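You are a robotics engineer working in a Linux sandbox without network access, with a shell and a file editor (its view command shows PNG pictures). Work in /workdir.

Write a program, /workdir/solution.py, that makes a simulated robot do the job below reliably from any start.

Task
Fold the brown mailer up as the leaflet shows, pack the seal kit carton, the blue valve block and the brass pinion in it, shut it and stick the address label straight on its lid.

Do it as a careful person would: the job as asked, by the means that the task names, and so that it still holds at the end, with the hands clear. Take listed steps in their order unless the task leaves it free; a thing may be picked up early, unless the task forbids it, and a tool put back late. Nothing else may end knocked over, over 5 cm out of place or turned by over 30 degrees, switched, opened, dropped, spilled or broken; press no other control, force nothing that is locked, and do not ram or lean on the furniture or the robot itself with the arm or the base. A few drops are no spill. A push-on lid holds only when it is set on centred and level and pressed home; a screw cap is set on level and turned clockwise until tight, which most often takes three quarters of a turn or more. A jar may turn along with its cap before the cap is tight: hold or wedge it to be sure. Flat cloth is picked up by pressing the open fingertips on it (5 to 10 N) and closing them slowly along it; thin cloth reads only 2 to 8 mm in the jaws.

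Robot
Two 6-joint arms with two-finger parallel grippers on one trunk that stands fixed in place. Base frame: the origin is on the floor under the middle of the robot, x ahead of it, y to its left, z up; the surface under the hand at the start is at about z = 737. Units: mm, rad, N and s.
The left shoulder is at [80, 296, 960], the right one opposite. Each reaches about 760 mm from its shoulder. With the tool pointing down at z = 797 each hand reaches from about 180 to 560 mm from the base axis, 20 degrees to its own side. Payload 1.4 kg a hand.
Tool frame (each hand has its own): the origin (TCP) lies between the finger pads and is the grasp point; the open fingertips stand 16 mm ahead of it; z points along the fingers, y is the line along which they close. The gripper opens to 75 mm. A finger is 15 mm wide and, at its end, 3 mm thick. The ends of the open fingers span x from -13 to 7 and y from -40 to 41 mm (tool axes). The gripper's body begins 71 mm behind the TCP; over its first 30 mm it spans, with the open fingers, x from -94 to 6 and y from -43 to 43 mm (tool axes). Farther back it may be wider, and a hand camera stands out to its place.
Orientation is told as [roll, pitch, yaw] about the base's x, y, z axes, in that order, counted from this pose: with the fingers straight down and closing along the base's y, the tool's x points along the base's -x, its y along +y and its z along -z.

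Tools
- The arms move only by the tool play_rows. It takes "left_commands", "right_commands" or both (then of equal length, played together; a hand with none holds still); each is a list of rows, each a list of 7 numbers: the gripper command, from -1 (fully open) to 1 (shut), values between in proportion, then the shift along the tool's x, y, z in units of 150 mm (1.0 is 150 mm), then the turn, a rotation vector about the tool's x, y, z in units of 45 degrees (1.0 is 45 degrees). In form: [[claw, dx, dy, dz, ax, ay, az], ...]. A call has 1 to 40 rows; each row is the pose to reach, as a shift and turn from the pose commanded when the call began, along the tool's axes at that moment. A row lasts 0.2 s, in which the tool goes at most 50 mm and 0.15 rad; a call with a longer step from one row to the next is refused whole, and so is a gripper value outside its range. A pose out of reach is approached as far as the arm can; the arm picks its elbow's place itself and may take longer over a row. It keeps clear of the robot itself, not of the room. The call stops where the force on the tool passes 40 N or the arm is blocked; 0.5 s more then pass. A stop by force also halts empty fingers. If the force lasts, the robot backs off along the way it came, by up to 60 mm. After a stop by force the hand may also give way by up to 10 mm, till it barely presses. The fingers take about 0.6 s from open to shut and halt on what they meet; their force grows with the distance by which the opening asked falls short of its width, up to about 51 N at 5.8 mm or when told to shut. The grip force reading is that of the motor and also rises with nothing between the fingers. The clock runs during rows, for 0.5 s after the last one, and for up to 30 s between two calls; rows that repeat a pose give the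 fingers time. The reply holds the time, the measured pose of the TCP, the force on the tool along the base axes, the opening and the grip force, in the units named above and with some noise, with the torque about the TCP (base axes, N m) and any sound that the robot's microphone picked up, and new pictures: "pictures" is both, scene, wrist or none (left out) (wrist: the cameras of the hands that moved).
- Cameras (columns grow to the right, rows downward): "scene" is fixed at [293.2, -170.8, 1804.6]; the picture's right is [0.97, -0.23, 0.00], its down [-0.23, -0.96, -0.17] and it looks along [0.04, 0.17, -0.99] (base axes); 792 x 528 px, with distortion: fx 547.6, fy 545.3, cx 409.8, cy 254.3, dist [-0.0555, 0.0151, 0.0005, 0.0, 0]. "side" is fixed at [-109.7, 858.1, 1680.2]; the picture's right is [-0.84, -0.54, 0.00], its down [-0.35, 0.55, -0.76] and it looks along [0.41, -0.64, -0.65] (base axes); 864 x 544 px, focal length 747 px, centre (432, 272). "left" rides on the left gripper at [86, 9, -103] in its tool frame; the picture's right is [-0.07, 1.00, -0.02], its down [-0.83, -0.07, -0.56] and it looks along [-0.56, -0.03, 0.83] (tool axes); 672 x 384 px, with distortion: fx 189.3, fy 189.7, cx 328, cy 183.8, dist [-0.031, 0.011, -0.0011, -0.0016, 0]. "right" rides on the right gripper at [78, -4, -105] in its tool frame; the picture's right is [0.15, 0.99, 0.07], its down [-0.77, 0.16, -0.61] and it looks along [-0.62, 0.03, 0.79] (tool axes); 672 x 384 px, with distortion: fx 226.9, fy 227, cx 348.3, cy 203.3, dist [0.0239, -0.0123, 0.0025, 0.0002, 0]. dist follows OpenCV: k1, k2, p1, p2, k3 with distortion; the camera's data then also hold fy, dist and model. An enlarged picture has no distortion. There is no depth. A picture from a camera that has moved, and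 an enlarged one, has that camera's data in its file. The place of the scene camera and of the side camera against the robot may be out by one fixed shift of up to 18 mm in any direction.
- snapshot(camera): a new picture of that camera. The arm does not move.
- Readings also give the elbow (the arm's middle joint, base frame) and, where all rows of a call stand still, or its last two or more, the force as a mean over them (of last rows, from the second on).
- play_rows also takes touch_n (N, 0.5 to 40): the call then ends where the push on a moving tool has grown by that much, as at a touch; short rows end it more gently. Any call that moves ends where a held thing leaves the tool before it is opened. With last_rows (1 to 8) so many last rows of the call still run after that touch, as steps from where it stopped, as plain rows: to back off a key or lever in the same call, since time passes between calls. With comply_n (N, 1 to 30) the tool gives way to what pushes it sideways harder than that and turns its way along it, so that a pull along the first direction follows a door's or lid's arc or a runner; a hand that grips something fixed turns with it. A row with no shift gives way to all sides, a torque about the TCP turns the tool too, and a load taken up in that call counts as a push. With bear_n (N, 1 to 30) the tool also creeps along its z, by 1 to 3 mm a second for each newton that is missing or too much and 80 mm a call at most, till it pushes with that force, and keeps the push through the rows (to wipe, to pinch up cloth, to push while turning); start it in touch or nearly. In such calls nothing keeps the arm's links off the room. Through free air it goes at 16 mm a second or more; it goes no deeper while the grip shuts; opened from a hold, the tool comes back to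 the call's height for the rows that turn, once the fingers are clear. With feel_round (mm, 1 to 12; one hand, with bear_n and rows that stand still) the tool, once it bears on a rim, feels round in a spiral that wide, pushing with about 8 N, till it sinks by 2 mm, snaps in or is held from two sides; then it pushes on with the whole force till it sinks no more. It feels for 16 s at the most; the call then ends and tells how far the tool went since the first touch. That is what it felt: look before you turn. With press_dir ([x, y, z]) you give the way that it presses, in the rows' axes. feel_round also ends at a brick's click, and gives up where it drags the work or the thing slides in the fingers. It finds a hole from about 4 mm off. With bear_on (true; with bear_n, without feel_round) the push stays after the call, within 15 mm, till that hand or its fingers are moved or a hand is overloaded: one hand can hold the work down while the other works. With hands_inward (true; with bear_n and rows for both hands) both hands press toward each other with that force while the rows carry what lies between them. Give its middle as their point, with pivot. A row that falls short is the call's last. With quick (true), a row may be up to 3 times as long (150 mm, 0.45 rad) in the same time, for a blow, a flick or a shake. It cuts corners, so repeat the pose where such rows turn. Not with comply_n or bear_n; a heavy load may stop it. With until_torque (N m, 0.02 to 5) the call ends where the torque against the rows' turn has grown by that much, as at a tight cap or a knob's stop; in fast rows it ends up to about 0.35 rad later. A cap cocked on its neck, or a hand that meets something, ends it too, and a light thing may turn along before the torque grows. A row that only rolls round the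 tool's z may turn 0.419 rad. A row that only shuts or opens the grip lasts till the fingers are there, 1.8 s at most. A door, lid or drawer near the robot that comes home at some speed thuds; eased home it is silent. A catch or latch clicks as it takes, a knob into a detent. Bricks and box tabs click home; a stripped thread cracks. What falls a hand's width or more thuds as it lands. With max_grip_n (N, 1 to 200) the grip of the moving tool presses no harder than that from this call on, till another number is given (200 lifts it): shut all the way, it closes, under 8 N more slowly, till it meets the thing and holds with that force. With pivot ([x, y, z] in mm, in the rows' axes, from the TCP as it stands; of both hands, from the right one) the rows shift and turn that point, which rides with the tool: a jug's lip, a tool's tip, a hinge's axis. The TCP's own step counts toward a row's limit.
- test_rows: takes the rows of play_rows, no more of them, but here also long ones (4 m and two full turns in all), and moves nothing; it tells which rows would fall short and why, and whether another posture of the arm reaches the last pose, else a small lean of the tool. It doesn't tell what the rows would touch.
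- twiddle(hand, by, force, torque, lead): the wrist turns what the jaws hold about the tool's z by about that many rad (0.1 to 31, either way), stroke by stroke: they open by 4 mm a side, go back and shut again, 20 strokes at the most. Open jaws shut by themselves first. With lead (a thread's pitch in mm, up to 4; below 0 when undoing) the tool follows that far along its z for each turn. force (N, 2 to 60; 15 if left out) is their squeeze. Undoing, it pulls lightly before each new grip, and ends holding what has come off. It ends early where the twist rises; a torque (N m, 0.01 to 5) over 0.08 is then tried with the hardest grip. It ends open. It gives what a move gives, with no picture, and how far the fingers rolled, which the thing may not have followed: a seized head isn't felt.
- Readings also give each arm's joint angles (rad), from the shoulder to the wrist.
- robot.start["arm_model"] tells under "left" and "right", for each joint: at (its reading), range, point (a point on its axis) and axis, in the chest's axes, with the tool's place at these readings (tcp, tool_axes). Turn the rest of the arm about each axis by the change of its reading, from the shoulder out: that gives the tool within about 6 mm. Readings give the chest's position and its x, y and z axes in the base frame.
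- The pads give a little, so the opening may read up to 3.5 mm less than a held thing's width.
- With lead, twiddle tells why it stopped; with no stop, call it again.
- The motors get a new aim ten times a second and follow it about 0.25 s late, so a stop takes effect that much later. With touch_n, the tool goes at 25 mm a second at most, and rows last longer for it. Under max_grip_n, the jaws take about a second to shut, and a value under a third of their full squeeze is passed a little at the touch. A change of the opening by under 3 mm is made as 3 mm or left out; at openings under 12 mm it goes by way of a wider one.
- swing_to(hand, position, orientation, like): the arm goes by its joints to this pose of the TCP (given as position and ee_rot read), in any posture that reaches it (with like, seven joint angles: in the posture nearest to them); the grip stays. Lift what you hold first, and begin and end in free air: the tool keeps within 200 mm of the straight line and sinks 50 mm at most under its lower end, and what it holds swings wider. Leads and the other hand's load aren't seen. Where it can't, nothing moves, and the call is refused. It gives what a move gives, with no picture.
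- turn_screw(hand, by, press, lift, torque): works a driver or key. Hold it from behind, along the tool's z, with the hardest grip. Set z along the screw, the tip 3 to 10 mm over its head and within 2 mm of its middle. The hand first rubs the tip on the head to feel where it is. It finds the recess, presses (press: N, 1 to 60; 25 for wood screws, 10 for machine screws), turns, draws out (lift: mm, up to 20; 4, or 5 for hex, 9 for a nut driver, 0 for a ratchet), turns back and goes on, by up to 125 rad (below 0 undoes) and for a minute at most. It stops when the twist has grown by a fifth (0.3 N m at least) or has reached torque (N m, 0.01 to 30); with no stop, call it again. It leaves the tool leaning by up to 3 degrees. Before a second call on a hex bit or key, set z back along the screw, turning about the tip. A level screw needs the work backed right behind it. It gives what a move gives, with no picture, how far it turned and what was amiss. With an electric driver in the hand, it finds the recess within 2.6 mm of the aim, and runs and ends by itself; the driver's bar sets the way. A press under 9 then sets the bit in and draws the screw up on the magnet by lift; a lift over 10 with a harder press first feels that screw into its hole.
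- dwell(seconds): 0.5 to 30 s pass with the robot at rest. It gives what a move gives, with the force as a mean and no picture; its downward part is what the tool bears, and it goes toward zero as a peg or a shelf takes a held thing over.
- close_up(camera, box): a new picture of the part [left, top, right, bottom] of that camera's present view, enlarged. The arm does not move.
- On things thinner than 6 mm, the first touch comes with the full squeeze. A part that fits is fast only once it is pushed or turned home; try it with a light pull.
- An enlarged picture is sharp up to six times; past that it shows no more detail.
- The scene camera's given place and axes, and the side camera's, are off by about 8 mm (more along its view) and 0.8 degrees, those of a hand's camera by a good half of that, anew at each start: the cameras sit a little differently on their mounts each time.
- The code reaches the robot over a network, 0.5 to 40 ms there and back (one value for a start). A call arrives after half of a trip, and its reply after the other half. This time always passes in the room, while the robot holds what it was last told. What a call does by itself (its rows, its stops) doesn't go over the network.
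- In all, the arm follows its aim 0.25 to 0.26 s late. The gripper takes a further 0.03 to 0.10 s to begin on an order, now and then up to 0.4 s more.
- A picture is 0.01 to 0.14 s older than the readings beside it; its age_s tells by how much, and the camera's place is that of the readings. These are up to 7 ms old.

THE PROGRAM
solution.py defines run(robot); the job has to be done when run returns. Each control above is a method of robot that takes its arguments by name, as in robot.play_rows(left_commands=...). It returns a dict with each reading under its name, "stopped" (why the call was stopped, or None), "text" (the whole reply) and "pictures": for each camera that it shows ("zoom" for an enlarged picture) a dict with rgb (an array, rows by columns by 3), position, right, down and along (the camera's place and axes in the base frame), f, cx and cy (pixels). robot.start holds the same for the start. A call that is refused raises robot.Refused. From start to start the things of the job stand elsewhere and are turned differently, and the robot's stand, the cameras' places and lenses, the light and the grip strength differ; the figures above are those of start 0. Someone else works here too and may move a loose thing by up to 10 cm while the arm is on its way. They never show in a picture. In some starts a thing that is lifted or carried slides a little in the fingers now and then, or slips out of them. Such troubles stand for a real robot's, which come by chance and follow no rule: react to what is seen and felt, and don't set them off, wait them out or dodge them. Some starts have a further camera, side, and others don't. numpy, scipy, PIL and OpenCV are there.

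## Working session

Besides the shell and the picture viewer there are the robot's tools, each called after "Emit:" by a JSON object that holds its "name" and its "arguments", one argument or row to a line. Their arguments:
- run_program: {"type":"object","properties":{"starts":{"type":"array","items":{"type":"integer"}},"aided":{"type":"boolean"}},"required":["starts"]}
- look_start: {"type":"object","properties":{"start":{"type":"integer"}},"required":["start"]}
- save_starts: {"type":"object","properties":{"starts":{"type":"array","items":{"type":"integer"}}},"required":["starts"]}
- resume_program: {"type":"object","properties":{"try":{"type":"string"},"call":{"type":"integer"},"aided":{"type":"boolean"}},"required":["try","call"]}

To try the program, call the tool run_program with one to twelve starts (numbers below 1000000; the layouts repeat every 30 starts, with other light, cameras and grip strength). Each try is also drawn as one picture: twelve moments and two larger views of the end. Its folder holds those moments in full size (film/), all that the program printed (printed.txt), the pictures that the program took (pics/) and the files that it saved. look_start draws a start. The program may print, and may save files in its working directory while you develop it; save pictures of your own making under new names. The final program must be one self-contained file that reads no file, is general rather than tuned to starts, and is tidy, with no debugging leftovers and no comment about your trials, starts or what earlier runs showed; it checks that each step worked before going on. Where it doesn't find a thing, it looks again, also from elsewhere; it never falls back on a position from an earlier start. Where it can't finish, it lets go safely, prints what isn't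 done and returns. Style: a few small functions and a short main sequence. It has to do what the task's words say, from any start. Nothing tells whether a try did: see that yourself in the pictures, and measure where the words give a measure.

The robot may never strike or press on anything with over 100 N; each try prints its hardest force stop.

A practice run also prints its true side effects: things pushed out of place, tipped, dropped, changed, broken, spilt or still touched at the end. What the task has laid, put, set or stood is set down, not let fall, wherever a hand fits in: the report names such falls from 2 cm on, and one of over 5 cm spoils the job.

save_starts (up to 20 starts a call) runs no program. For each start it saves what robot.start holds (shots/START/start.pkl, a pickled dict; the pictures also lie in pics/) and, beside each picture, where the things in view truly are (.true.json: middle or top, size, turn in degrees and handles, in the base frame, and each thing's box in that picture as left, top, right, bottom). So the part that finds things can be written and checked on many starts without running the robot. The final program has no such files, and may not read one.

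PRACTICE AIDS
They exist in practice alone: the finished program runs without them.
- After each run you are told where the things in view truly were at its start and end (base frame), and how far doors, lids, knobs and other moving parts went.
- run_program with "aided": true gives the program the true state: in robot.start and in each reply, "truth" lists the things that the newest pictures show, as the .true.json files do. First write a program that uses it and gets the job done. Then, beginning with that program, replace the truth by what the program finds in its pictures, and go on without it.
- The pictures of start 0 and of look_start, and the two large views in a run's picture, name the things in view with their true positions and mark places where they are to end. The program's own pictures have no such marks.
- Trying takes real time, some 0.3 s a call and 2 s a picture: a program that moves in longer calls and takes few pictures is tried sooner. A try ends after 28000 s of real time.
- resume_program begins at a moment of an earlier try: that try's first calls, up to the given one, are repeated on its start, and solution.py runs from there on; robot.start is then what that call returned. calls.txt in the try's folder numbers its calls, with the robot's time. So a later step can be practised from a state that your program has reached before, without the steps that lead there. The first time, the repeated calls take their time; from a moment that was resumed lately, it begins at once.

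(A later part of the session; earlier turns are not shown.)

```bash
cd /workdir && cat src/fold.py
```

```text
# ---------------------------------------------------------------- folding

# Where and how a wall is pinched, and how far apart the fingers may then be.
FRONT_WALL = vec(-72, 60, 46), attitude((0.1, -0.45, -1), Y), (0.8, 5)
SIDE_WALL = vec(28, 105, 22), leaning(39, 0), (6, 13)


def finger(R, gap, side):
    """From the middle between the fingertips to the one on this side."""
    return R[:, 1] * np.sign(R[:, 1] @ side) * gap / 2


def hold_down(bench, hand, x, y, R=attitude((0, -0.6, -1), Y), gap=60):
    p = vec(x, y, 3)
    bench.reach(hand, p + 95 * Z, R)
    bench.work(hand, to(p + 30 * Z, R, gap), *landing(p, 18))
    state(bench, 'hold')  #DEV


def hold_wall(bench, hand, wall, force=0):
    p, R, widths = wall
    bench.reach(hand, (p - 60 * R[:, 2]) * LEVEL + 128 * Z, R)
    bench.work(hand, to(gap=40), to(p, speed=80), to(gap=0, wait=0.6), to(force=-force * Z))
    state(bench, 'wall')  #DEV
    bench.pinches(hand, *widths, "a wall")


def leave(bench, hand, *waypoints):
    """Takes a hand out of the scene camera's way along these waypoints, or else as best it can."""
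    try:
        bench.work(hand, *waypoints, to(*BESIDE))
    except Failed as e:  #DEV
        log('NOTE leave', e); bench.withdraw(hand); bench.park(hand)  #DEV
    except Failed:
        bench.withdraw(hand)
        bench.park(hand)


def let_go(bench, hand, gap=None):
    p, back = bench.where(hand), -hand.R[:, 2] @ bench.box.R * (1, hand.sign, 1)
    leave(bench, hand, to(p), to(gap=gap, wait=0.4), to(p + 50 * back + 50 * Z))


def lift_edge(bench, hand, crease, out, length, R, angle, gap=70, stiff=True):
    """Presses one finger's pad against the cut edge of a flap that lies flat and carries it up round its crease.
    A stiff flap can be felt on the finger then."""
    pivot = crease - finger(R, gap, out)
    beside = pivot + (length + 8) * out
    bench.reach(hand, beside + 45 * Z, R)
    for down in 3, 5, 2:
        bench.work(hand, to(beside + 45 * Z, R, gap), *landing(beside, 6))
        level = (bench.where(hand) - beside) * Z
        bench.work(hand, to(pivot + length * out + level, force=-7 * out - down * Z, speed=30))
        state(bench, 'edge')  #DEV
        radius = np.clip((bench.where(hand) - pivot) @ out, length - 12, length)
        bench.work(hand, *(to(pivot + radius * toward(out, Z, a), force=-(7 if stiff else 5) * toward(out, Z, a - 20), speed=80)
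                           for a in np.arange(angle, 5, -12)[::-1]))
        state(bench, 'lift')  #DEV
        if bench.meets(hand) or not stiff:
            break


def ear_grip(end, wall, ear, slant, along=44, out=38):
    """The pose for pinching an ear at the front (-1) or back (1) end, with its wall and itself folded that far."""
    up, inward = toward(end * X, Z, wall), toward(Z, -end * X, wall)
    way = toward(Y, inward, ear)
    return vec(66.5 * end, 105, 1.5) + along * up + out * way, attitude(-toward(way, up, slant), -end * up)


def raise_front(bench, side):
    hand = getattr(bench, side)
    hold_down(bench, bench.other(hand), -25, 55)
    lift_edge(bench, hand, vec(-95, 105, 0), Y, 61.6, leaning(0, 6), 48)
    bench.work(hand, to(bench.where(hand)), to((-100, 165, 50)))
    state(bench, 'rel')  #DEV
    R = ear_grip(-1, 0, 38, 4)[1]
    bench.work(hand, to((-110, 185, 38), R, 24), to((-110, 152, 15), speed=60), to(*ear_grip(-1, 0, 36, 4), speed=40), to(gap=0, wait=0.6))
    state(bench, 'pinch')  #DEV
    bench.pinches(hand, 0.8, 5, "the front ear")
    bench.work(hand, *(to(*ear_grip(-1, a, 43, 4)) for a in (10, 20, 30)), to(wait=1))
    state(bench, 'up')  #DEV
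    bench.work(hand, to(*ear_grip(-1, 16, 38, 4)), to(gap=24, wait=0.4), to(*ear_grip(-1, 16, 38, 4, out=85)))
    R = attitude((0, -0.3, -1), -X)
    bench.work(hand, to((-110, 155, 60), R, 0), *landing(vec(-112, 156, 3), 4), to(force=-4 * Z, wait=3))
    state(bench, 'flat')  #DEV
    leave(bench, hand, to((-110, 156, 90)))
    let_go(bench, bench.other(hand))
    bench.box.folded(14, "front")


def bend_front(bench, side, y):
    hand, crease, R = getattr(bench, side), vec(-66.5, y, 0), attitude((0.1, -0.2, -1), Y)
    hold_down(bench, bench.other(hand), 25, 37 - y, attitude((0, -0.8, -1), -X), 0)
    lift_edge(bench, hand, crease, -X, 69, R, 60, gap=50)
    R, pivot = attitude((0.12, -0.6, -1), Y), crease - finger(R, 20, -X) + 8 * Y
    for a, f in (80, 4), (95, 6), (110, 6.5), (125, 6), (140, 5), (152, 4), (156, 9), (158, 14):
        bench.other(hand).push = np.interp(a, (80, 110), (-13, -9)) * Z
        bench.work(hand, to(pivot + 53 * toward(-X, Z, a) + 3 * Z, R, 20, force=f * toward(Z, X, a), speed=20))
        state(bench, a)  #DEV
    bench.work(hand, to(wait=3))
    state(bench, 'over')  #DEV
    leave(bench, hand, *(to(pivot + 58 * toward(-X, Z, a)) for a in (130, 105, 80)), to(pivot + (-10, 0, 130)))
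    let_go(bench, bench.other(hand))
    bench.box.folded(81, "front")


def fold_front_ear(bench, side):
    """One finger swings the ear in and squeezes it toward the wall, which the other finger backs."""
    hand = getattr(bench, side)
    R, hinge, other = FRONT_WALL[1], vec(-72, 105, 46), bench.other(hand)
    hold_wall(bench, other, FRONT_WALL, 15)

    def straddle(angle, behind):
        inner = 38 * toward(Y, X, angle) - 3 * toward(X, -Y, angle)
        return to(hinge + (inner[0] - behind) / 2 * X + inner[1] * Y, R, max(inner[0] + behind, 0), speed=60)

    bench.reach(hand, hinge + (-26, 40, 80), R)
    bench.work(hand, to(gap=0), to(hinge + (-26, 40, 0), speed=70))
    for a, b in (20, 14), (50, 14), (75, 14), (95, 14), (120, 10), (145, 4), (160, 2):
        bench.work(hand, straddle(a, b))
        state(bench, a)  #DEV
    leave(bench, hand, to(wait=2), straddle(130, 8), straddle(100, 12), straddle(75, 12), to(hinge + (12, 15, 80)))
    let_go(bench, other, 30)
    bench.box.folded(85, side + " front ear")


def fold_back_ear(bench, side):
    hand, crease, R = getattr(bench, side), vec(90, 105, 0), leaning(4, 11)
    hold_down(bench, bench.other(hand), 30, 55)
    lift_edge(bench, hand, crease, Y, 61.6, leaning(1, 6), 60)
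    for a in (85, 110, 130, 148, 160):
        bench.work(hand, to(crease - finger(R, 28, Y) + 46 * toward(Y, Z, a) + 3 * Z, R, gap=28, force=1.5 * toward(Z, -Y, a), speed=70))
        state(bench, a)  #DEV
    leave(bench, hand, to(wait=2), *(to(crease - finger(R, 28, Y) + 48 * toward(Y, Z, a)) for a in (135, 110, 80)), to(crease + 130 * Z))
    let_go(bench, bench.other(hand))
    bench.box.folded(85, side + " back ear")


def raise_back(bench, ahead):
    """The hands swing the back wall up by its ears, one after the other; the right one keeps hold.
    While both have hold and the lid is off the table, they slide the mailer ahead by so many mm."""
    for hand, first, last, slant in (bench.left, 0, 46, -5), (bench.right, 46, 91, 45):
        p, R = ear_grip(1, first, 88, slant, 38, 38)
        bench.reach(hand, p + 50 * Z, attitude((0.2, 0, -1), -X))
        bench.work(hand, to(p + 45 * Z, R, 36), to(p, speed=80), to(gap=0, wait=0.6), to(force=-6 * Z))
        state(bench, 'pinch')  #DEV
        bench.pinches(hand, 0.8, 5, "the back ear")
        if first:
            bench.box.pose[:3] = bench.box(ahead * X)
            bench.move({each: [to(), to(each.p + ahead * bench.box.R[:, 0], speed=60), to(force=-6 * Z)] for each in bench.hands})
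            state(bench, 'ahead')  #DEV
            let_go(bench, bench.left, 30)
        bench.work(hand, *(to(*ear_grip(1, wall, 88, slant, 38, 38), force=-6 * Z) for wall in np.linspace(first, last, 5)))
        state(bench, last)  #DEV
    bench.box.folded(88, "back")


def tip_box(bench, hand, degrees):
    """The hand that holds one side rocks the box on that side's lower edge, which raises the other side."""
    edge, turn = bench.box(0, 110 * hand.sign, 0), spin(-hand.sign * degrees * bench.box.R[:, 0])
    bench.go(hand, to(edge + turn @ (hand.p - edge), turn @ hand.R, force=hand.push * Z))
    state(bench, 'tip')  #DEV


def roll_side(bench, hand):
    """The outer finger brings the flap up and over the ears; then it backs the wall while the inner one rolls it in."""
    def astride(inner, outer):
        (y, z), (wide, rise) = np.add(inner, outer) / 2, np.subtract(outer, inner)
        return to((25, y, z), leaning(36, np.degrees(np.arctan2(-rise, wide))), np.hypot(wide, rise), -2.5 * Z, 60)

    foot, ridge, R = vec(0, 108.3, 0), vec(10, 104, 74), leaning(32, 17)
    tip_box(bench, bench.other(hand), 6)
    lift_edge(bench, hand, foot, Y, 150, leaning(3, 18), 32, 50, stiff=False)
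    tip_box(bench, bench.other(hand), -6)
    bench.work(hand, *(to(foot + r * toward(Y, Z, a) - finger(R, 50, Y), R) for r, a in ((130, 38), (127, 52), (124, 70), (124, 86))),
               *(to(ridge + 46 * toward(Y, Z, a) - finger(R, gap, Y), R, gap, 2.5 * toward(Z, -Y, a), 60)
                 for a, gap in ((110, 50), (135, 50), (160, 50), (175, 50), (175, 0))))
    state(bench, 'level')  #DEV
    tips = [((75, 103), (76, 103)), ((78, 105), (152, 96)), ((75, 102), (138, 62)), ((58, 94), (106, 62)),
            ((52, 74), (106, 58)), ((56, 52), (108, 48)), ((68, 36), (110, 36)), ((83, 22), (111, 22))]
    for first in 0, -1, -2, -2:
        bench.work(hand, *(astride(*pair) for pair in tips[first:]))
        state(bench, 'in')  #DEV
        bench.work(hand, to((28, 105, max(32, bench.where(hand)[2] + 7)), leaning(39, 0), 0, wait=0.6))
        state(bench, 'sq')  #DEV
        if bench.holds(hand, -1, 13):
            break


def press_tabs(bench, hand):
    """Leans the palm on the ridge of the rolled wall, which the fingers keep shut, till both tabs click."""
    p, bench.heard = vec(28, 105, 20), ""
    for force in 22, 28, 28, 31, 31, 33:
        hand.contact = vec(8, 0, -82)
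        with suppress(Failed):
            bench.work(hand, to(gap=14), to(p, leaning(39, 0), 0, wait=0.6), to(force=-force * Z, wait=0.6), to(force=-12 * Z), max_grip_n=5)
        state(bench, force)  #DEV
        bench.work(hand, to(p), max_grip_n=200)
        if bench.clicks() > 1:
            break
        bench.work(hand, to(p + 12 * Z, wait=0.6))
    hand.contact = 0 * X
    bench.expect(bench.clicks(), "the tabs have not clicked home")


def finish_side(bench, hand):
    for _ in range(3):
        roll_side(bench, hand)
        if bench.holds(hand, 6, 13):
            break
        let_go(bench, hand, 30)
    bench.pinches(hand, 6, 13, "the rolled wall")
    press_tabs(bench, hand)
    for each in bench.other(hand), hand:
        let_go(bench, each, 30)
    bench.box.folded(90, *(f"{hand.side} {panel}" for panel in ("outer", "top", "inner", "front ear", "back ear")))
    bench.box.folded(88, "front")
    bench.box.folded(0.1, "lid")


def first_side(bench, ahead):
    raise_back(bench, ahead)
    finish_side(bench, bench.left)


def second_side(bench):
    hold_wall(bench, bench.left, SIDE_WALL, 10)
    finish_side(bench, bench.right)


def shift(bench, route):
    """Slides the mailer along by a wall that stands."""
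    wall, hands = (SIDE_WALL, [bench.left]) if bench.box.fold["left outer"] else (FRONT_WALL, bench.hands)
    paths = {hand: [Mailer(*pose).placed(hand.sign, *to(*wall[:2], 0, speed=80)) for pose in (bench.box.pose, *route)] for hand in hands}
    hand = max(hands, key=lambda hand: hand.room_along(paths[hand], bench.blocks))
    hold_wall(bench, hand, wall)
    bench.box.pose[:] = route[-1]
    bench.go(hand, *paths[hand])
    bench.settle(hand)
    state(bench, 'shift')  #DEV
    let_go(bench, hand, 30)
```

```bash
cd /workdir && cat src/pack.py src/shut.py src/label.py
```

```text
# ---------------------------------------------------------------- the parts

# Width between the jaws, grip force, and the y and heading of the part's place in the box.
PARTS = {"carton": (46, 8, -44, 0), "block": (32, 25, 49, 0), "pinion": (35, 25, 6, -80)}
LEAN = 30


def best_grip(bench, name, leans, blocks, onward=()):
    """The hand's axes for taking a part and going on along some waypoints, and the room that they leave it."""
    place, heading = bench.parts[name]
    turns = range(0, 360, 30 if name == "pinion" else 180)
    grips = [spin((heading + turn) * Z) @ leaning(lean, 0) for lean in leans for turn in turns]
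    return bench.easiest(bench.left, grips, lambda R: [to(bench.above(bench.left, place + 70 * Z), R, 75), to(place + 70 * Z), to(place), *onward], 25, bench.blocks + blocks)


def way_in(box, name):
    """Low waypoints from a part's place to the box's left side."""
    return [to(box(30, 330, 30)), to(box(0, 250, 30), box.R @ spin(PARTS[name][3] * Z) @ leaning(LEAN, 0))]


def packing_grip(bench, name, box):
    return best_grip(bench, name, [LEAN], upright(box), way_in(box, name))


def upright(box):
    """The blocks that the tray and its raised lid take."""
    return [(box(0, 0, 0), box.pose[3], (70, 110, 76)), (box(106, 0, 0), box.pose[3], (40, 160, 275))]


def holds(bench, name):
    return abs(bench.left.width - PARTS[name][0]) < 9


def pick(bench, name, R):
    """Looks at a part from close by and, if it still lies as it did, takes it. Tells whether the hand has it."""
    hand, (place, heading), (width, force, *_) = bench.left, bench.parts[name], PARTS[name]
    bench.travel(hand, place + 70 * Z, R)
    bench.go(hand, to(gap=75))
    view = bench.view(hand)
    score, now, turn = spot(view, PATTERNS[name], place, 40, 40)
    spotted(bench, name, score, now, turn, -1); keep(bench, view)  #DEV
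    turn = 0 if name == "pinion" else (turn - heading + 90) % 180 - 90
    if score < 0.05 + (np.linalg.norm(now - place) + abs(turn)) / 100:
        bench.parts[name] = seek(bench, name)
        return False
    bench.go(hand, to(now + 30 * Z, spin(turn * Z) @ R, width + 24), to(now + 2 * Z, speed=60))
    bench.go(hand, to(gap=0, wait=1), max_grip_n=force)
    state(bench, 'grip')  #DEV
    if holds(bench, name):
        bench.go(hand, to(now + 30 * Z, speed=80))
    if not holds(bench, name):
        release(bench)
    return hand.gap == 0


def release(bench):
    hand = bench.left
    state(bench, 'down')  #DEV
    bench.go(hand, to(gap=min(hand.width + 9, 75), wait=1), to(hand.p + 25 * Z, speed=60))
    bench.go(hand, to(hand.p + 85 * Z), max_grip_n=200)


def distance_to(points, places):
    return cKDTree(np.vstack(points)[:, :2]).query(places[..., :2])[0]


def clearance(bench, places):
    """How far places are from wherever the mailer will come; it may pass more closely than it may lie."""
    lying, passing, pose = [], [], bench.box.pose
    for need in bench.plan.values():
        *between, last = (Mailer(*p)(need.outline) for p in need.route(bench, pose))
        lying, passing, pose = lying + [last], passing + between, need.place
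    return np.minimum(distance_to(lying, places), distance_to(passing, places) + 30)


def draw_near(bench, name, blocks):
    """Presses a fingertip on a part that is beyond the hand's grasp, and draws it in."""
    hand, top = bench.left, bench.parts[name][0] + 16 * Z
    out, mailer = unit((top - shoulder(1)) * LEVEL), bench.box(next(iter(bench.plan.values())).outline)
    others = [mailer] + [place for other, (place, _) in bench.parts.items() if other != name]
    ways = [(top - np.linspace(40, far, 4)[:, None] * (spin(a * Z) @ out), abs(a) / 8 - far / 10)
            for a in range(-70, 71, 10) for far in (80, 110, 140)]
    end = max(ways, key=lambda way: distance_to(others, way[0]).clip(0, 75) @ (1, 1, 1, 3) / 6 - way[1])[0][-1]
    choices = [attitude(toward(-Z, out, lean), np.cross(Z, out)) for lean in range(20, 66, 5)]
    R = bench.easiest(hand, choices, lambda R: [to(top + 30 * Z, R, 0), to(top), to(end)], 8, bench.blocks + blocks)[0]
    bench.travel(hand, top + 70 * Z - 60 * out, R)
    bench.go(hand, to(top + 25 * Z, gap=0), to(top - 2 * Z, speed=50), to(force=-3 * Z))
    state(bench, 'press'); shot(bench, 'far', bench.box.local(top), 150)  #DEV
    bench.go(hand, to(end - 2 * Z, force=-3 * Z, speed=60))
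    state(bench, 'drawn')  #DEV
    bench.withdraw(hand)


def free_place(bench, name, blocks):
    """Where the part in the hand can be put out of the way and within easy reach, and the hand's axes there."""
    hand, places = bench.left, ground(vec(380, 420, bench.box.pose[2]), 440, 640, 10).reshape(-1, 3)
    others = [place for other, (place, _) in bench.parts.items() if other != name] + [shoulder(1)]
    turns = np.degrees(np.arctan2(*(places - shoulder(1)).T[1::-1]) - np.arctan2(-hand.R[0, 1], hand.R[1, 1]))
    R = np.array([spin(turn * Z) @ hand.R for turn in turns])
    free = np.min([clearance(bench, places), bench.inland(places) + 15, distance_to(others, places) - 5,
                   *(8 * room(bench.blocks + blocks, 1, places + up * Z, R, 75) for up in (0, 110))], axis=0)
    best = (free.clip(None, 85) - np.linalg.norm((places - (420, 400, 0)) * LEVEL, axis=1) / 8).argmax()
    log('aside', name, places[best], free[best].round())  #DEV
    return places[best], R[best]


def set_aside(bench, name, blocks):
    """Moves a part to a free place within easy reach."""
    R, spare = best_grip(bench, name, (LEAN, 15, 0, 40, -12), blocks)
    if spare < 4:
        draw_near(bench, name, blocks)
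    elif pick(bench, name, R):
        place, R = free_place(bench, name, blocks)
        bench.go(bench.left, to(place + 30 * Z, R), to(place + Z, speed=60))
        release(bench)
    bench.parts[name] = seek(bench, name)


def clear_parts(bench):
    """Sees to it that the parts lie out of the mailer's way, and can be picked up once it stands."""
    for _ in range(12):
        free = clearance(bench, np.array([place for place, _ in bench.parts.values()]))
        amiss = [name for name, spare in zip(bench.parts, free)
                 if spare < 68 or packing_grip(bench, name, Mailer(*bench.plan["pack the " + name].place))[1] < 6]
        if not amiss:
            break
        set_aside(bench, min(amiss, key=lambda name: np.linalg.norm(bench.parts[name][0] - shoulder(1))), [])


def fetch(bench, name):
    """Picks a part up and brings it beside the box."""
    for _ in range(8):
        R, spare = packing_grip(bench, name, bench.box)
        if spare < 1:
            set_aside(bench, name, upright(bench.box))
        elif pick(bench, name, R):
            bench.go(bench.left, *way_in(bench.box, name))
            if holds(bench, name):
                return
            release(bench)
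            bench.parts[name] = seek(bench, name)
    raise Failed(f"the {name} could not be picked up")


def lies_outside(bench, name):
    with suppress(Failed):
        return outside(seek(bench, name)[:1], *upright(bench.box)[0]) > 0


def stow(bench, name):
    hand, (_, _, y, heading) = bench.left, PARTS[name]
    bench.work(hand, to((0, 180, 100), spin(heading * Z) @ leaning(LEAN, 0)), to((0, y, 100)), to((0, y, 35), speed=100))
    short = bench.settle(hand) @ bench.box.R * LEVEL
    bench.work(hand, to(short + (0, y, 3), speed=50))
    arrived = holds(bench, name)
    release(bench)
    leave(bench, hand, to((0, 170, 125)))
    bench.expect(arrived or not lies_outside(bench, name), f"the {name} slipped out of the fingers")
    bench.parts.pop(name, None)


# ---------------------------------------------------------------- shutting

HINGE, TUCK_GRIP = vec(67.5, 0, 74.5), vec(0, 62, 150)
SIDEWAYS, AWAY = attitude((0, -1, -0.75), Z), attitude((0.3, -1, -0.75), Z - X)


def on_lid(angle, p, R=SIDEWAYS, gap=None, force=0 * X, speed=70, wait=0):
    """A waypoint that is given from the hinge of the upright lid, and tips with the lid by `angle`."""
    turn = spin(-angle * Y)
    return to(HINGE + turn @ p, turn @ R, gap, force, speed, wait)


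def hold_tuck(bench, hand):
    p = TUCK_GRIP
    bench.reach(hand, *on_lid(0, p + (0, 90, 60), AWAY)[:2])
    bench.work(hand, to(gap=50), on_lid(0, p + (0, 30, 20), AWAY), on_lid(0, p, spin(-8 * Y) @ SIDEWAYS), on_lid(10, p, gap=0, wait=0.6),
               to(force=-10 * Z))
    state(bench, 'hold')  #DEV


def fold_wing(bench, hand):
    """Swings a wing right round onto the lid, and keeps the two pinched together."""
    def straddle(angle, radius, behind, force):
        ahead, y, _ = radius * toward(Y, X, angle) - 3 * toward(X, -Y, angle)
        return on_lid(10, vec((behind - ahead) / 2, 97 + y, 88), SIDEWAYS, max(ahead + behind, 0), force * toward(-X, -Y, angle))

    bench.reach(hand, *on_lid(10, vec(20, 220, 130), AWAY)[:2])
    bench.work(hand, to(gap=0), on_lid(10, vec(20, 147, 88)))
    for step in (20, 48, 14, 2.5), (50, 48, 14, 3), (75, 48, 14, 3), (95, 46, 14, 3), (120, 44, 10, 2), (145, 42, 4, 1), (165, 38, 2, 0):
        bench.work(hand, straddle(*step))
        state(bench, step[0])  #DEV
    bench.work(hand, on_lid(10, vec(-2, 61, 88), gap=0, wait=0.6), to(force=-10 * Z))
    state(bench, 'pinch'); shot(bench, 'wing', (30, 0, 130))  #DEV


def crease_tuck(bench):
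    """The left hand, which has the tuck flap, bends it while the right one holds the lid."""
    for angle in 25, 50, 76, 76, 55, 35:
        turn = spin(-angle * Y)
        bench.work(bench.left, on_lid(10, 129 * Z + turn @ (TUCK_GRIP - 129 * Z), turn @ SIDEWAYS))
        state(bench, angle)  #DEV
        if angle == 88: shot(bench, 'crease', (30, 0, 160))  #DEV


def leave_lid(bench, hand):
    p = bench.where(hand)
    bench.work(hand, to(p), to(gap=18, wait=0.4), to(p + (0, 55, 10), speed=50), to((30, 230, 200), AWAY))
    state(bench, 'left')  #DEV


def tuck_in(bench):
    """The right hand bends the tuck flap round while the left one holds the lid; together they bring it in behind the front wall."""
    holder, hand = bench.left, bench.right

    def pushing(lid, tuck, force):
        along, normal = toward(Z, -X, lid + tuck), toward(-X, -Z, lid + tuck)
        R = attitude((np.interp(lid + tuck, (90, 170), (0.1, 0.6)), -0.6, -1), Y)
        return to(HINGE + 129 * toward(Z, -X, lid) + 52 * along - 3 * normal - 24 * Y, R, 0, force * normal, 70)

    def both(lid, tuck, force):
        push = pushing(lid, tuck, force)
        hold = on_lid(lid - 4, vec(-2, 61, 88), force=-push[3] * X - np.interp(lid, (20, 50), (8, 2)) * Z)
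        bench.move({hand: [bench.box.placed(hand.sign, *push)], holder: [bench.box.placed(holder.sign, *hold)]})
        state(bench, (lid, tuck))  #DEV

    p, R = pushing(24, 10, 0)[:2]
    bench.work(holder, on_lid(28, vec(-2, 61, 88), force=-6 * Z))
    bench.reach(hand, p + (0, 120, 20), R)
    bench.work(hand, pushing(24, 10, 0))
    for tuck, force in (25, 0), (40, 1), (55, 2.5), (70, 4), (85, 5), (100, 6), (112, 6):
        both(32, tuck, force)
    shot(bench, 'tuck', (0, 0, 140))  #DEV
    bench.expect(np.linalg.norm(hand.p - hand.at) < 25 and bench.meets(hand), "the finger has slipped off the tuck flap")
    for lid in 44, 54, 60, 66:
        both(lid, 112, 5)
    shot(bench, 'in', (0, 0, 110))  #DEV
    both(66, 85, 0)


def press_shut(bench):
    """The right hand takes the lid over from the left one, which slips out, and presses it home."""
    def top(lid):
        return HINGE + 108 * toward(Z, -X, lid) + 2 * Z

    hand, holder, R = bench.right, bench.left, attitude((0.2, -0.5, -1), Y)
    bench.work(hand, to(top(62) + (-55, 0, 20)), to(top(62) + (-20, 0, 40), R), to(top(62) + 15 * Z), to(top(70), force=-5 * Z, speed=50))
    state(bench, 'top')  #DEV
    bench.go(holder, to(gap=12, wait=0.4), to(R=spin(6 * bench.box.R[:, 1]) @ holder.R))
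    for x, y, gap in (-6, 61, 14), (-8, 80, 20), (-10, 100, 24), (-10, 140, 26):
        bench.work(holder, on_lid(66, vec(x, y, 88), spin((10 + y / 10) * Y) @ SIDEWAYS, gap, speed=40))
        state(bench, y)  #DEV
    bench.work(holder, to((30, 230, 200), AWAY))
    for lid, force in (70, 3), (78, 4), (86, 5), (90, 8), (90, 15), (90, 20):
        bench.work(hand, to(top(lid), force=-force * Z, speed=40))
        state(bench, (lid, force))  #DEV
    bench.work(hand, to(bench.where(hand)), to(bench.where(hand) + 20 * Z), to((0, 200, 170), wait=2))
    shot(bench, 'shut', (0, 0, 80))  #DEV


def shut_lid(bench):
    hold_tuck(bench, bench.left)
    fold_wing(bench, bench.right)
    crease_tuck(bench)
    leave_lid(bench, bench.left)
    fold_wing(bench, bench.left)
    leave_lid(bench, bench.right)
    tuck_in(bench)
    press_shut(bench)
    bench.box.folded(90, "front", "back", "lid", "tuck", "left wing", "right wing")


# ---------------------------------------------------------------- the label

def peeling(label, pitch, side):
    """The near finger bends the overhanging end of the label up against the far one; then the hand peels it off."""
    way = toward(X, Y, label.pose[3])
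    R, wide = attitude(toward(way, -Z, pitch), side * np.cross(Z, way)), min(20 / np.cos(np.radians(pitch)), 75)

    def lifting(angle, reach, gap, wait=0):
        return to(label.pose[:3] - 14 * way + reach * toward(-way, Z, angle) - 10 * R[:, 2] / R[2, 2] + finger(R, gap, way), R, gap, speed=15, wait=wait)

    start, shut = lifting(0, 45, wide), lifting(40, 34, 0, 1)
    off = shut[0] + 78 * (way + toward(-way, Z, pitch))
    return [to(start[0] - 20 * R[:, 2] + 65 * Z, R, wide), to(start[0] - 20 * R[:, 2], speed=70, wait=0.4), start,
            lifting(0, 32, wide), lifting(18, 31, wide), lifting(36, 31, wide, 0.4), shut,
            to(off, speed=22), to(off - 25 * R[:, 2] + 25 * Z, speed=30)]


def label_grip(bench, sides):
    """The pitch of the hand that takes the label and the side that its camera is on; and the room that they leave it."""
    grips = [(pitch, side) for side in sides for pitch in (45, 50, 55, 40, 60, 65, 35, 70)]
    return bench.easiest(bench.right, grips, lambda grip: peeling(bench.label, *grip), 7, BODY)


def nudge_feeder(bench):
    """Eases the feeder off and round by a corner, so that a hand fits in between the label and the robot."""
    hand, axes, side = bench.right, spin(bench.label.pose[3] * Z), -np.copysign(1, bench.label.pose[3])
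    face, way = bench.label.pose[:3] + axes @ (-27, 50 * side, -28), axes[:, 0]
    bench.go(hand, to(gap=0))
    bench.travel(hand, face - 10 * way + 60 * Z, axes @ attitude((0.15, 0, -1), -side * Y))
    bench.go(hand, to(face - 10 * way, speed=50), to(face + 15 * way, speed=30))
    while (hand.at - face) @ way < 18 and hand.push @ way < 22:
        bench.go(hand, to(force=max(hand.push @ way + 1, 6) * way))
        state(bench, 'nudge')  #DEV
    bench.go(hand, to(face - 3 * way), to(face - 3 * way + 60 * Z))
    find_label(bench)


def on_feeder(view, label):
    """The label is lighter than the table, and the bare feeder darker."""
    face = ground(10 * X, 60, 50, 3) @ spin(label.pose[3] * Z).T + label.pose[:3]
    table = table_colour(view, ground(label.pose[:3] - 75 * Z, 400, 400, 10))
    log('  feeder', np.nanmedian(sample(view.light, view.pixels(face))) / table.mean())  #DEV
    return np.nanmedian(sample(view.light, view.pixels(face))) > 0.85 * table.mean()


def peel_label(bench):
    find_label(bench)
    hand, label = bench.right, bench.label
    bench.expect(on_feeder(bench.overview(), label), "there is no label on the feeder")
    path = peeling(label, *label_grip(bench, [label.camera_side])[0])
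    log('grip', label_grip(bench, [label.camera_side]))  #DEV
    bench.travel(hand, *path[0][:2])
    bench.go(hand, *path[:3])
    short = bench.settle(hand)
    state(bench, 'start')  #DEV
    bench.go(hand, *((p + short, *rest) for p, *rest in path[3:]))
    state(bench, 'peeled')  #DEV
    bench.expect(not on_feeder(bench.view(hand), label), "the label has stayed on the feeder")


def stick_label(bench):
    hand, presser, far = bench.right, bench.left, vec(46, 0, 75)
    R = attitude(toward(X, -Z, 30), Y * bench.label.camera_side * hand.sign)
    bench.reach(hand, far + (-60, 0, 90), R)
    bench.work(hand, to(far + 81 * toward(-X, Z, 47) + 8 * Z, speed=50))
    short = bench.settle(hand) @ bench.box.R * (1, hand.sign, 1)
    state(bench, 'over')  #DEV
    for a, r in (47, 81), (30, 81), (15, 80), (4, 79):
        bench.work(hand, to(far + short + r * toward(-X, Z, a), speed=30))
        state(bench, a)  #DEV
    R = attitude((0, -0.6, -1), Y)
    bench.reach(presser, vec(25, 60, 170), R)
    bench.work(presser, to((25, 0, 100), gap=0), *landing(vec(25, 0, 75), 6))
    state(bench, 'press')  #DEV
    bench.go(hand, to(hand.p + finger(hand.R, 16, Z), gap=16, wait=0.6))
    state(bench, 'open')  #DEV
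    for _ in range(3):
        bench.go(hand, to(hand.p - 15 * bench.box.R[:, 0], speed=20))
        state(bench, 'out')  #DEV
    bench.go(hand, to(hand.p + 40 * Z))
    bench.park(hand)
    let_go(bench, presser)


def rub_label(bench):
    hand = bench.left
    bench.reach(hand, vec(43, 10, 128), attitude((0, -0.6, -1), Y))
    for x in 43, 27, 11, -5, -21, -37:
        bench.work(hand, to(gap=0), *landing(vec(x, 0, 74), 6), to(force=-6 * Z), to((x, 0, 84)))
    leave(bench, hand, to((0, 50, 130)))


def check_label(bench):
    """Measures the pale patch on the lid."""
    bench.park()
    view, grid = bench.locate(), ground(75 * Z, 124, 170, 1)
    brown = sample(view.brown, view.pixels(bench.box(grid)))
    pale = ndimage.binary_opening(brown < np.percentile(brown, 85) - 0.25, iterations=3)
    middle, size, turn = cv2.minAreaRect(grid[pale][:, :2].astype("f"))
    log('  pale', np.round(middle, 1), np.round(size), round((turn + 45) % 90 - 45, 1))  #DEV
    bench.expect(np.allclose(sorted(size), (64, 96), atol=10), "the whole label is not to be seen on the lid")
    bench.expect(abs((turn + 45) % 90 - 45) < 6 and np.hypot(*middle) < 15, "the label is not straight and in the middle")
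```

```bash
cd /workdir && cat src/find.py && cat ed.py sm lg
```

```text
# ---------------------------------------------------------------- finding the things

LOOKS = [((0, 60, 120), -Z, Y - X), ((40, 190, 50), (0, -0.1, -1), -X), ((0, 120, 60), (0, -1.2, -1), -X),
         ((60, 60, 50), (0.6, -0.3, -1), -X), ((20, 40, 50), (0.6, -0.4, -1), Y), ((-90, 70, 50), -Z, Y),
         ((-60, 200, 100), -Z, Y - X)]


def seek(bench, name):
    """Looks for a thing all over the table, if need be with the hands' cameras too. Returns its place and heading."""
    bench.park()
    wanted = PATTERNS.get(name) or bench.box.pattern(), vec(450, 50, bench.box.pose[2]), 640, 1360
    found = [spot(bench.overview(), *wanted)]
    for hand, x, y in (bench.left, 390, 340), (bench.left, 280, 520), (bench.right, 390, -380):
        if found[-1][0] < 0.42:
            bench.swing(hand, vec(x, y, 950), DOWN)
            found.append(spot(bench.view(hand), *wanted))
            bench.park(hand)
    score, place, heading = max(found, key=lambda f: f[0])
    spotted(bench, name, score, place, heading, len(found))  #DEV
    bench.expect(score > 0.32, f"the {name} is not to be seen")
    return place, heading


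def calibrate(bench, around):
    """Learns where the hands and the cameras truly are, from pictures of the flat blank taken around a given pose."""
    views = {hand: [] for hand in bench.hands}
    for hand in bench.hands:
        bench.go(hand, to(gap=75))
        for p, pointing, camera_side in LOOKS:
            p, R = around.placed(hand.sign, p, attitude(pointing, camera_side))[:2]
            if room(bench.blocks, hand.sign, *hand.aim_for(p, R, 0 * X), 75) > 6:
                with suppress(Failed):
                    bench.travel(hand, p, R)
                    views[hand].append(bench.view(hand))
        bench.park(hand)
    everything = sum(views.values(), [bench.overview(bench.box(90, 0, 0), 330)])
    keep(bench, *everything)  #DEV
    if not bench.scene_error.any():
        bench.scene_error[:3] = rough_shift(everything[1:], bench.box)
        bench.box.pose[:3] += bench.scene_error[:3]
    unknowns = [(bench.box.pose, (30, 30, 10, 5)), (bench.scene_error, SCENE_SPREAD)] + [(hand.error, ARM_SPREAD) for hand in views]
    count = align(everything, bench.box, unknowns, 40, [match_fingertips(v) for v in views.values()])
    calibrated(bench, count, len(everything))  #DEV
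    if count < 200 * len(everything):
        for error, _ in unknowns[1:]:
            error[:] = 0
        raise Failed("the cameras do not agree on where the mailer lies")


def map_table(bench):
    """The bare top is what has the table's smoothly changing colour and hangs together with the mailer's place."""
    view, grid = bench.overview(), TABLE + bench.box.pose[2] * Z
    rgb, colour, (x, y, _) = sample(view.rgb, view.pixels(grid)), table_colour(view, grid), np.moveaxis(grid / 500, -1, 0)
    terms = np.dstack([x ** 0, x, y, x * x, x * y, y * y])
    for limit in 0.5, 0.4, 0.35:
        top = contrast(rgb, colour)[..., 3] < limit
        colour = (terms @ np.linalg.lstsq(terms[top], rgb[top], rcond=None)[0]).clip(0)
    card = covered(bench.box.faces(), bench.box(1e4 * Z), grid.reshape(-1, 3)).reshape(top.shape)
    parts = [np.linalg.norm(grid - place, axis=-1) < 55 for place, _ in bench.parts.values()]
    top = ndimage.median_filter(top, 5) | ndimage.binary_dilation(card, iterations=2) | np.any(parts, axis=0)
    cores = ndimage.label(ndimage.distance_transform_edt(top) > 10)[0]
    top = ndimage.distance_transform_edt(cores != np.median(cores[card & (cores > 0)])) <= 10
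    top |= card | ndimage.binary_closing(top, iterations=4)
    bench.free_top = 5 * (ndimage.distance_transform_edt(top) - ndimage.distance_transform_edt(~top))
    save(np.nan_to_num(np.where((abs(bench.free_top) < 6)[..., None], (255, 0, 0), rgb))[::-1, ::-1].astype(np.uint8))  #DEV


def fit_label(view, label):
    """Fits the label's outline to a picture, from several headings."""
    tries = [Label(*label.pose + (0, 0, 0, turn)) for turn in (0, -12, 12, -24, 24)]
    label.pose = max(tries, key=lambda each: align([view], each, [(each.pose, (8, 8, 0, 5))], 14)).pose


def find_label(bench):
    place, heading = seek(bench, "label")
    label = bench.label
    label.pose[:] = *place + 75 * Z, heading
    fit_label(bench.overview(label.pose[:3], 160), label)
    spotted(bench, 'label', 1, label.pose[:3], label.pose[3], 0)  #DEV
    bench.blocks = [*BODY, (label.pose[:3] + 23 * toward(X, Y, label.pose[3]) - 75 * Z, label.pose[3], (71, 60, 75))]


def survey(bench):
    place, heading = seek(bench, "mailer")
    bench.box = Mailer(*place, heading)
    calibrate(bench, Mailer(380, 0, 820, 0))
    find_label(bench)
    for _ in range(2):
        if label_grip(bench, (-1, 1))[1] < 5:
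            nudge_feeder(bench)
    bench.label.camera_side = label_grip(bench, (-1, 1))[0][1]
    bench.parts = {name: seek(bench, name) for name in PARTS}
    map_table(bench)


# ---------------------------------------------------------------- making room

def apart(a, b):
    """How far poses of the mailer are from each other, in mm at its flaps."""
    return np.sqrt((a - b) ** 2 @ vec(1, 1, 0, 9))


class Need:
    """The space that one way of doing a step takes around the mailer, and the place chosen for it."""

    def __init__(self, bench, box, action):
        rehearsal = Rehearsal(bench, box)
        action(rehearsal)
        self.action, self.fold, self.poses = action, rehearsal.box.fold, list(rehearsal.poses.values())
        grid = box(ground(100 * X, 480, 480, 60).reshape(-1, 3))
        self.outline = box.local(np.vstack([rim(box)[0], grid[covered(box.faces(), box(1e4 * Z), grid)]])) * LEVEL
        self.place = None

    def room(self, bench, places):
        origin, R = places[:, :3], np.array([spin(heading * Z) for heading in places[:, 3]])
        hands = [room(bench.blocks, sign, origin + R @ p, R @ axes, gap) for sign, p, axes, gap in self.poses]
        return np.min([self.spare(bench, places) / 2, *hands], axis=0)

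    def spare(self, bench, places):
        """How far the outline stays from what is in its way. It may hang over the table's near edge."""
        spokes = np.array([self.outline @ spin(heading * Z).T for heading in places[:, 3]])
        edge, overhang = places[:, None, :3] + spokes, 0.3 * (67 - spokes[..., 0]).clip(0)
        return np.minimum((bench.inland(edge) + overhang).min(1), outside(edge, *bench.blocks[-1]))

    def route(self, bench, start):
        """Poses from `start` to the chosen place, each moved aside as far as the outline needs."""
        aside = np.array([(x, y, 0, 0) for x in range(-120, 41, 8) for y in range(-80, 81, 16)])
        poses = np.linspace(start, self.place, int(apart(start, self.place) / 20) + 3)[1:]
        poses[:, 2] = start[2]
        for pose in poses[:-1]:
            pose += aside[(self.spare(bench, pose + aside).clip(None, 6) - np.linalg.norm(aside, axis=1) / 3).argmax()]
        return poses


def make_plan(bench):
    """Chooses how each step is done and where the mailer lies for it, so that the hands have room and it is seldom moved."""
    z, options = bench.box.pose[2], {}
    places = np.array([(x, y, z, h) for x in range(290, 451, 10) for y in range(-100, 221, 20) for h in range(-40, 36, 5)])
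    box, cost = Mailer(390, 0, z, 0), apart(places, bench.box.pose) / 100

    def trips(place):
        return apart(places, place) / 40 + 2 * (places != place).any(1)

    for name, (_, _, ways) in STEPS.items():
        needs = [Need(bench, box, way) for way in ways]
        rooms = np.array([need.room(bench, places) for need in needs])
        cost = [(trips(place) + cost).min() for place in places] + 10 * np.exp(-rooms.max(0) / 3) + (apart(places, box.pose) / 180) ** 2
        options[name], box.fold = (needs, rooms, cost), needs[0].fold
    best = cost.argmin()
    for name, (needs, rooms, cost) in reversed(options.items()):
        best = (trips(places[best]) + cost).argmin()
        bench.plan = {name: needs[rooms[:, best].clip(None, 10).argmax()], **bench.plan}
        bench.plan[name].place = places[best]
        bench.plan[name].note = f'{rooms[:, best].max():.0f}' + 'abcd'[rooms[:, best].clip(None, 10).argmax()] * (len(rooms) > 1)  #DEV
    planned(bench)  #DEV


def make_room(bench, name):
    """Slides the mailer to the place chosen for a step, unless it lies well enough."""
    need, slide = bench.plan[name], STEPS[name][0]
    for slack in 2, 2, 2.5, 3, 4, 6:
        here, there = need.room(bench, np.array([bench.box.pose, need.place]))
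        if apart(bench.box.pose, need.place) < (32 if here > min(there - slack, 5) else 2.5 * slack):
            return
        slide(bench, [pose for pose in need.route(bench, bench.box.pose) if abs(pose[3] - bench.box.pose[3]) < 42])
        bench.locate()
    raise Failed("the mailer does not slide to where there is room")


def drag(bench, route, grip=vec(10, 140, 3)):
    """Presses a fingertip of each hand on the mailer and slides it along. The fingers go a quarter farther, as they creep on the card."""
    box, heading = bench.box, (bench.box.pose[3] + route[-1][3]) / 2
    stops = [box] + [Mailer(*box.pose + 1.25 * (pose - box.pose)) for pose in route]
    askew = spin(-heading * Z) * (0.87, 0.87, 1) if abs(heading) > 32 else np.eye(3)

    def stroke(choice):
        p, R = choice
        return [to(box(p + 40 * Z), R, 0), *landing(box(p), 8),
                *(to(b(p), force=3 * unit(b(p) - a(p)) - 8 * Z, speed=300) for a, b in zip(stops, stops[1:]))]

    strokes = {}
    for hand in bench.hands:
        p = askew @ (grip * (1, hand.sign, 1))
        out = unit((box(p) - shoulder(hand.sign)) * LEVEL)
        choices = [(p + ahead * X, attitude(k * out - Z - 0.2 * hand.sign * Y, side))
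                   for ahead in (0, 35) for side in (-X, hand.sign * np.cross(Z, out)) for k in (0, 0.3, 0.6)]
        strokes[hand] = stroke(bench.easiest(hand, choices, stroke)[0])
        bench.travel(hand, *strokes[hand][0][:2])
    bench.move({hand: path[:4] for hand, path in strokes.items()})
    bench.move({hand: path[4:] for hand, path in strokes.items()})
    state(bench, 'drag')  #DEV
    for _ in range(2):
        bench.move({hand: [to(hand.p + (path[-1][0] - hand.at).clip(-8, 8) * LEVEL, force=None)] for hand, path in strokes.items()})
    state(bench, 'drag')  #DEV
    bench.move({hand: [to(hand.at, force=-8 * Z), to(), to(hand.at + 20 * Z)] for hand in strokes})
    box.pose[:] = route[-1]
    bench.retreat()
def edit(name,*pairs):
    f=f'/workdir/src/{name}.py'; s=open(f).read()
    for a,b in zip(pairs[::2],pairs[1::2]):
        assert s.count(a)==1,(name,s.count(a),a); s=s.replace(a,b)
    open(f,'w').write(s)
def redef(name,*defs):
    """replace top-level functions/classes or methods by name"""
    import re
    f=f'/workdir/src/{name}.py'; s=open(f).read()
    for d in defs:
        d=d.strip('\n'); ind=re.match(' *',d)[0]; head=re.match(r' *(def|class) \w+',d)[0]
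        m=re.search('^'+head+r'[(:].*\n(('+ind+r' +.*)?\n)*',s,re.M); assert m,head
        tail=m[0][len(m[0].rstrip('\n')):]; s=s[:m.start()]+d+tail+s[m.end():]
    open(f,'w').write(s)
#!/bin/bash
# sm RUNPREFIX : summary
cd /workdir; date; for d in $(ls -d runs/$1* | sort -V); do echo "# $d: $(grep '^== ' $d/log.txt | tail -n 1), drags $(( $(grep -c '^\[drag' $d/log.txt) / 2 )), lifts $(grep -c '^\[lift' $d/log.txt), presses $(grep -c '^\[sq' $d/log.txt)"; grep -E '^(RETRY|EXC|VERDICT|NOTE)' $d/log.txt | sed 's/  */ /g' | cut -c1-${2:-260}; done
#!/bin/bash
# lg RUN_startN FROM TO [width]
echo "#### $1"; sed -n "/^== $2 /,/^== $3 /p" /workdir/runs/$1/log.txt | grep -v ' done\]' | sed 's/  */ /g; s/-0\.0/0/g; s/\[ /[/g' | cut -c1-${4:-170}
```

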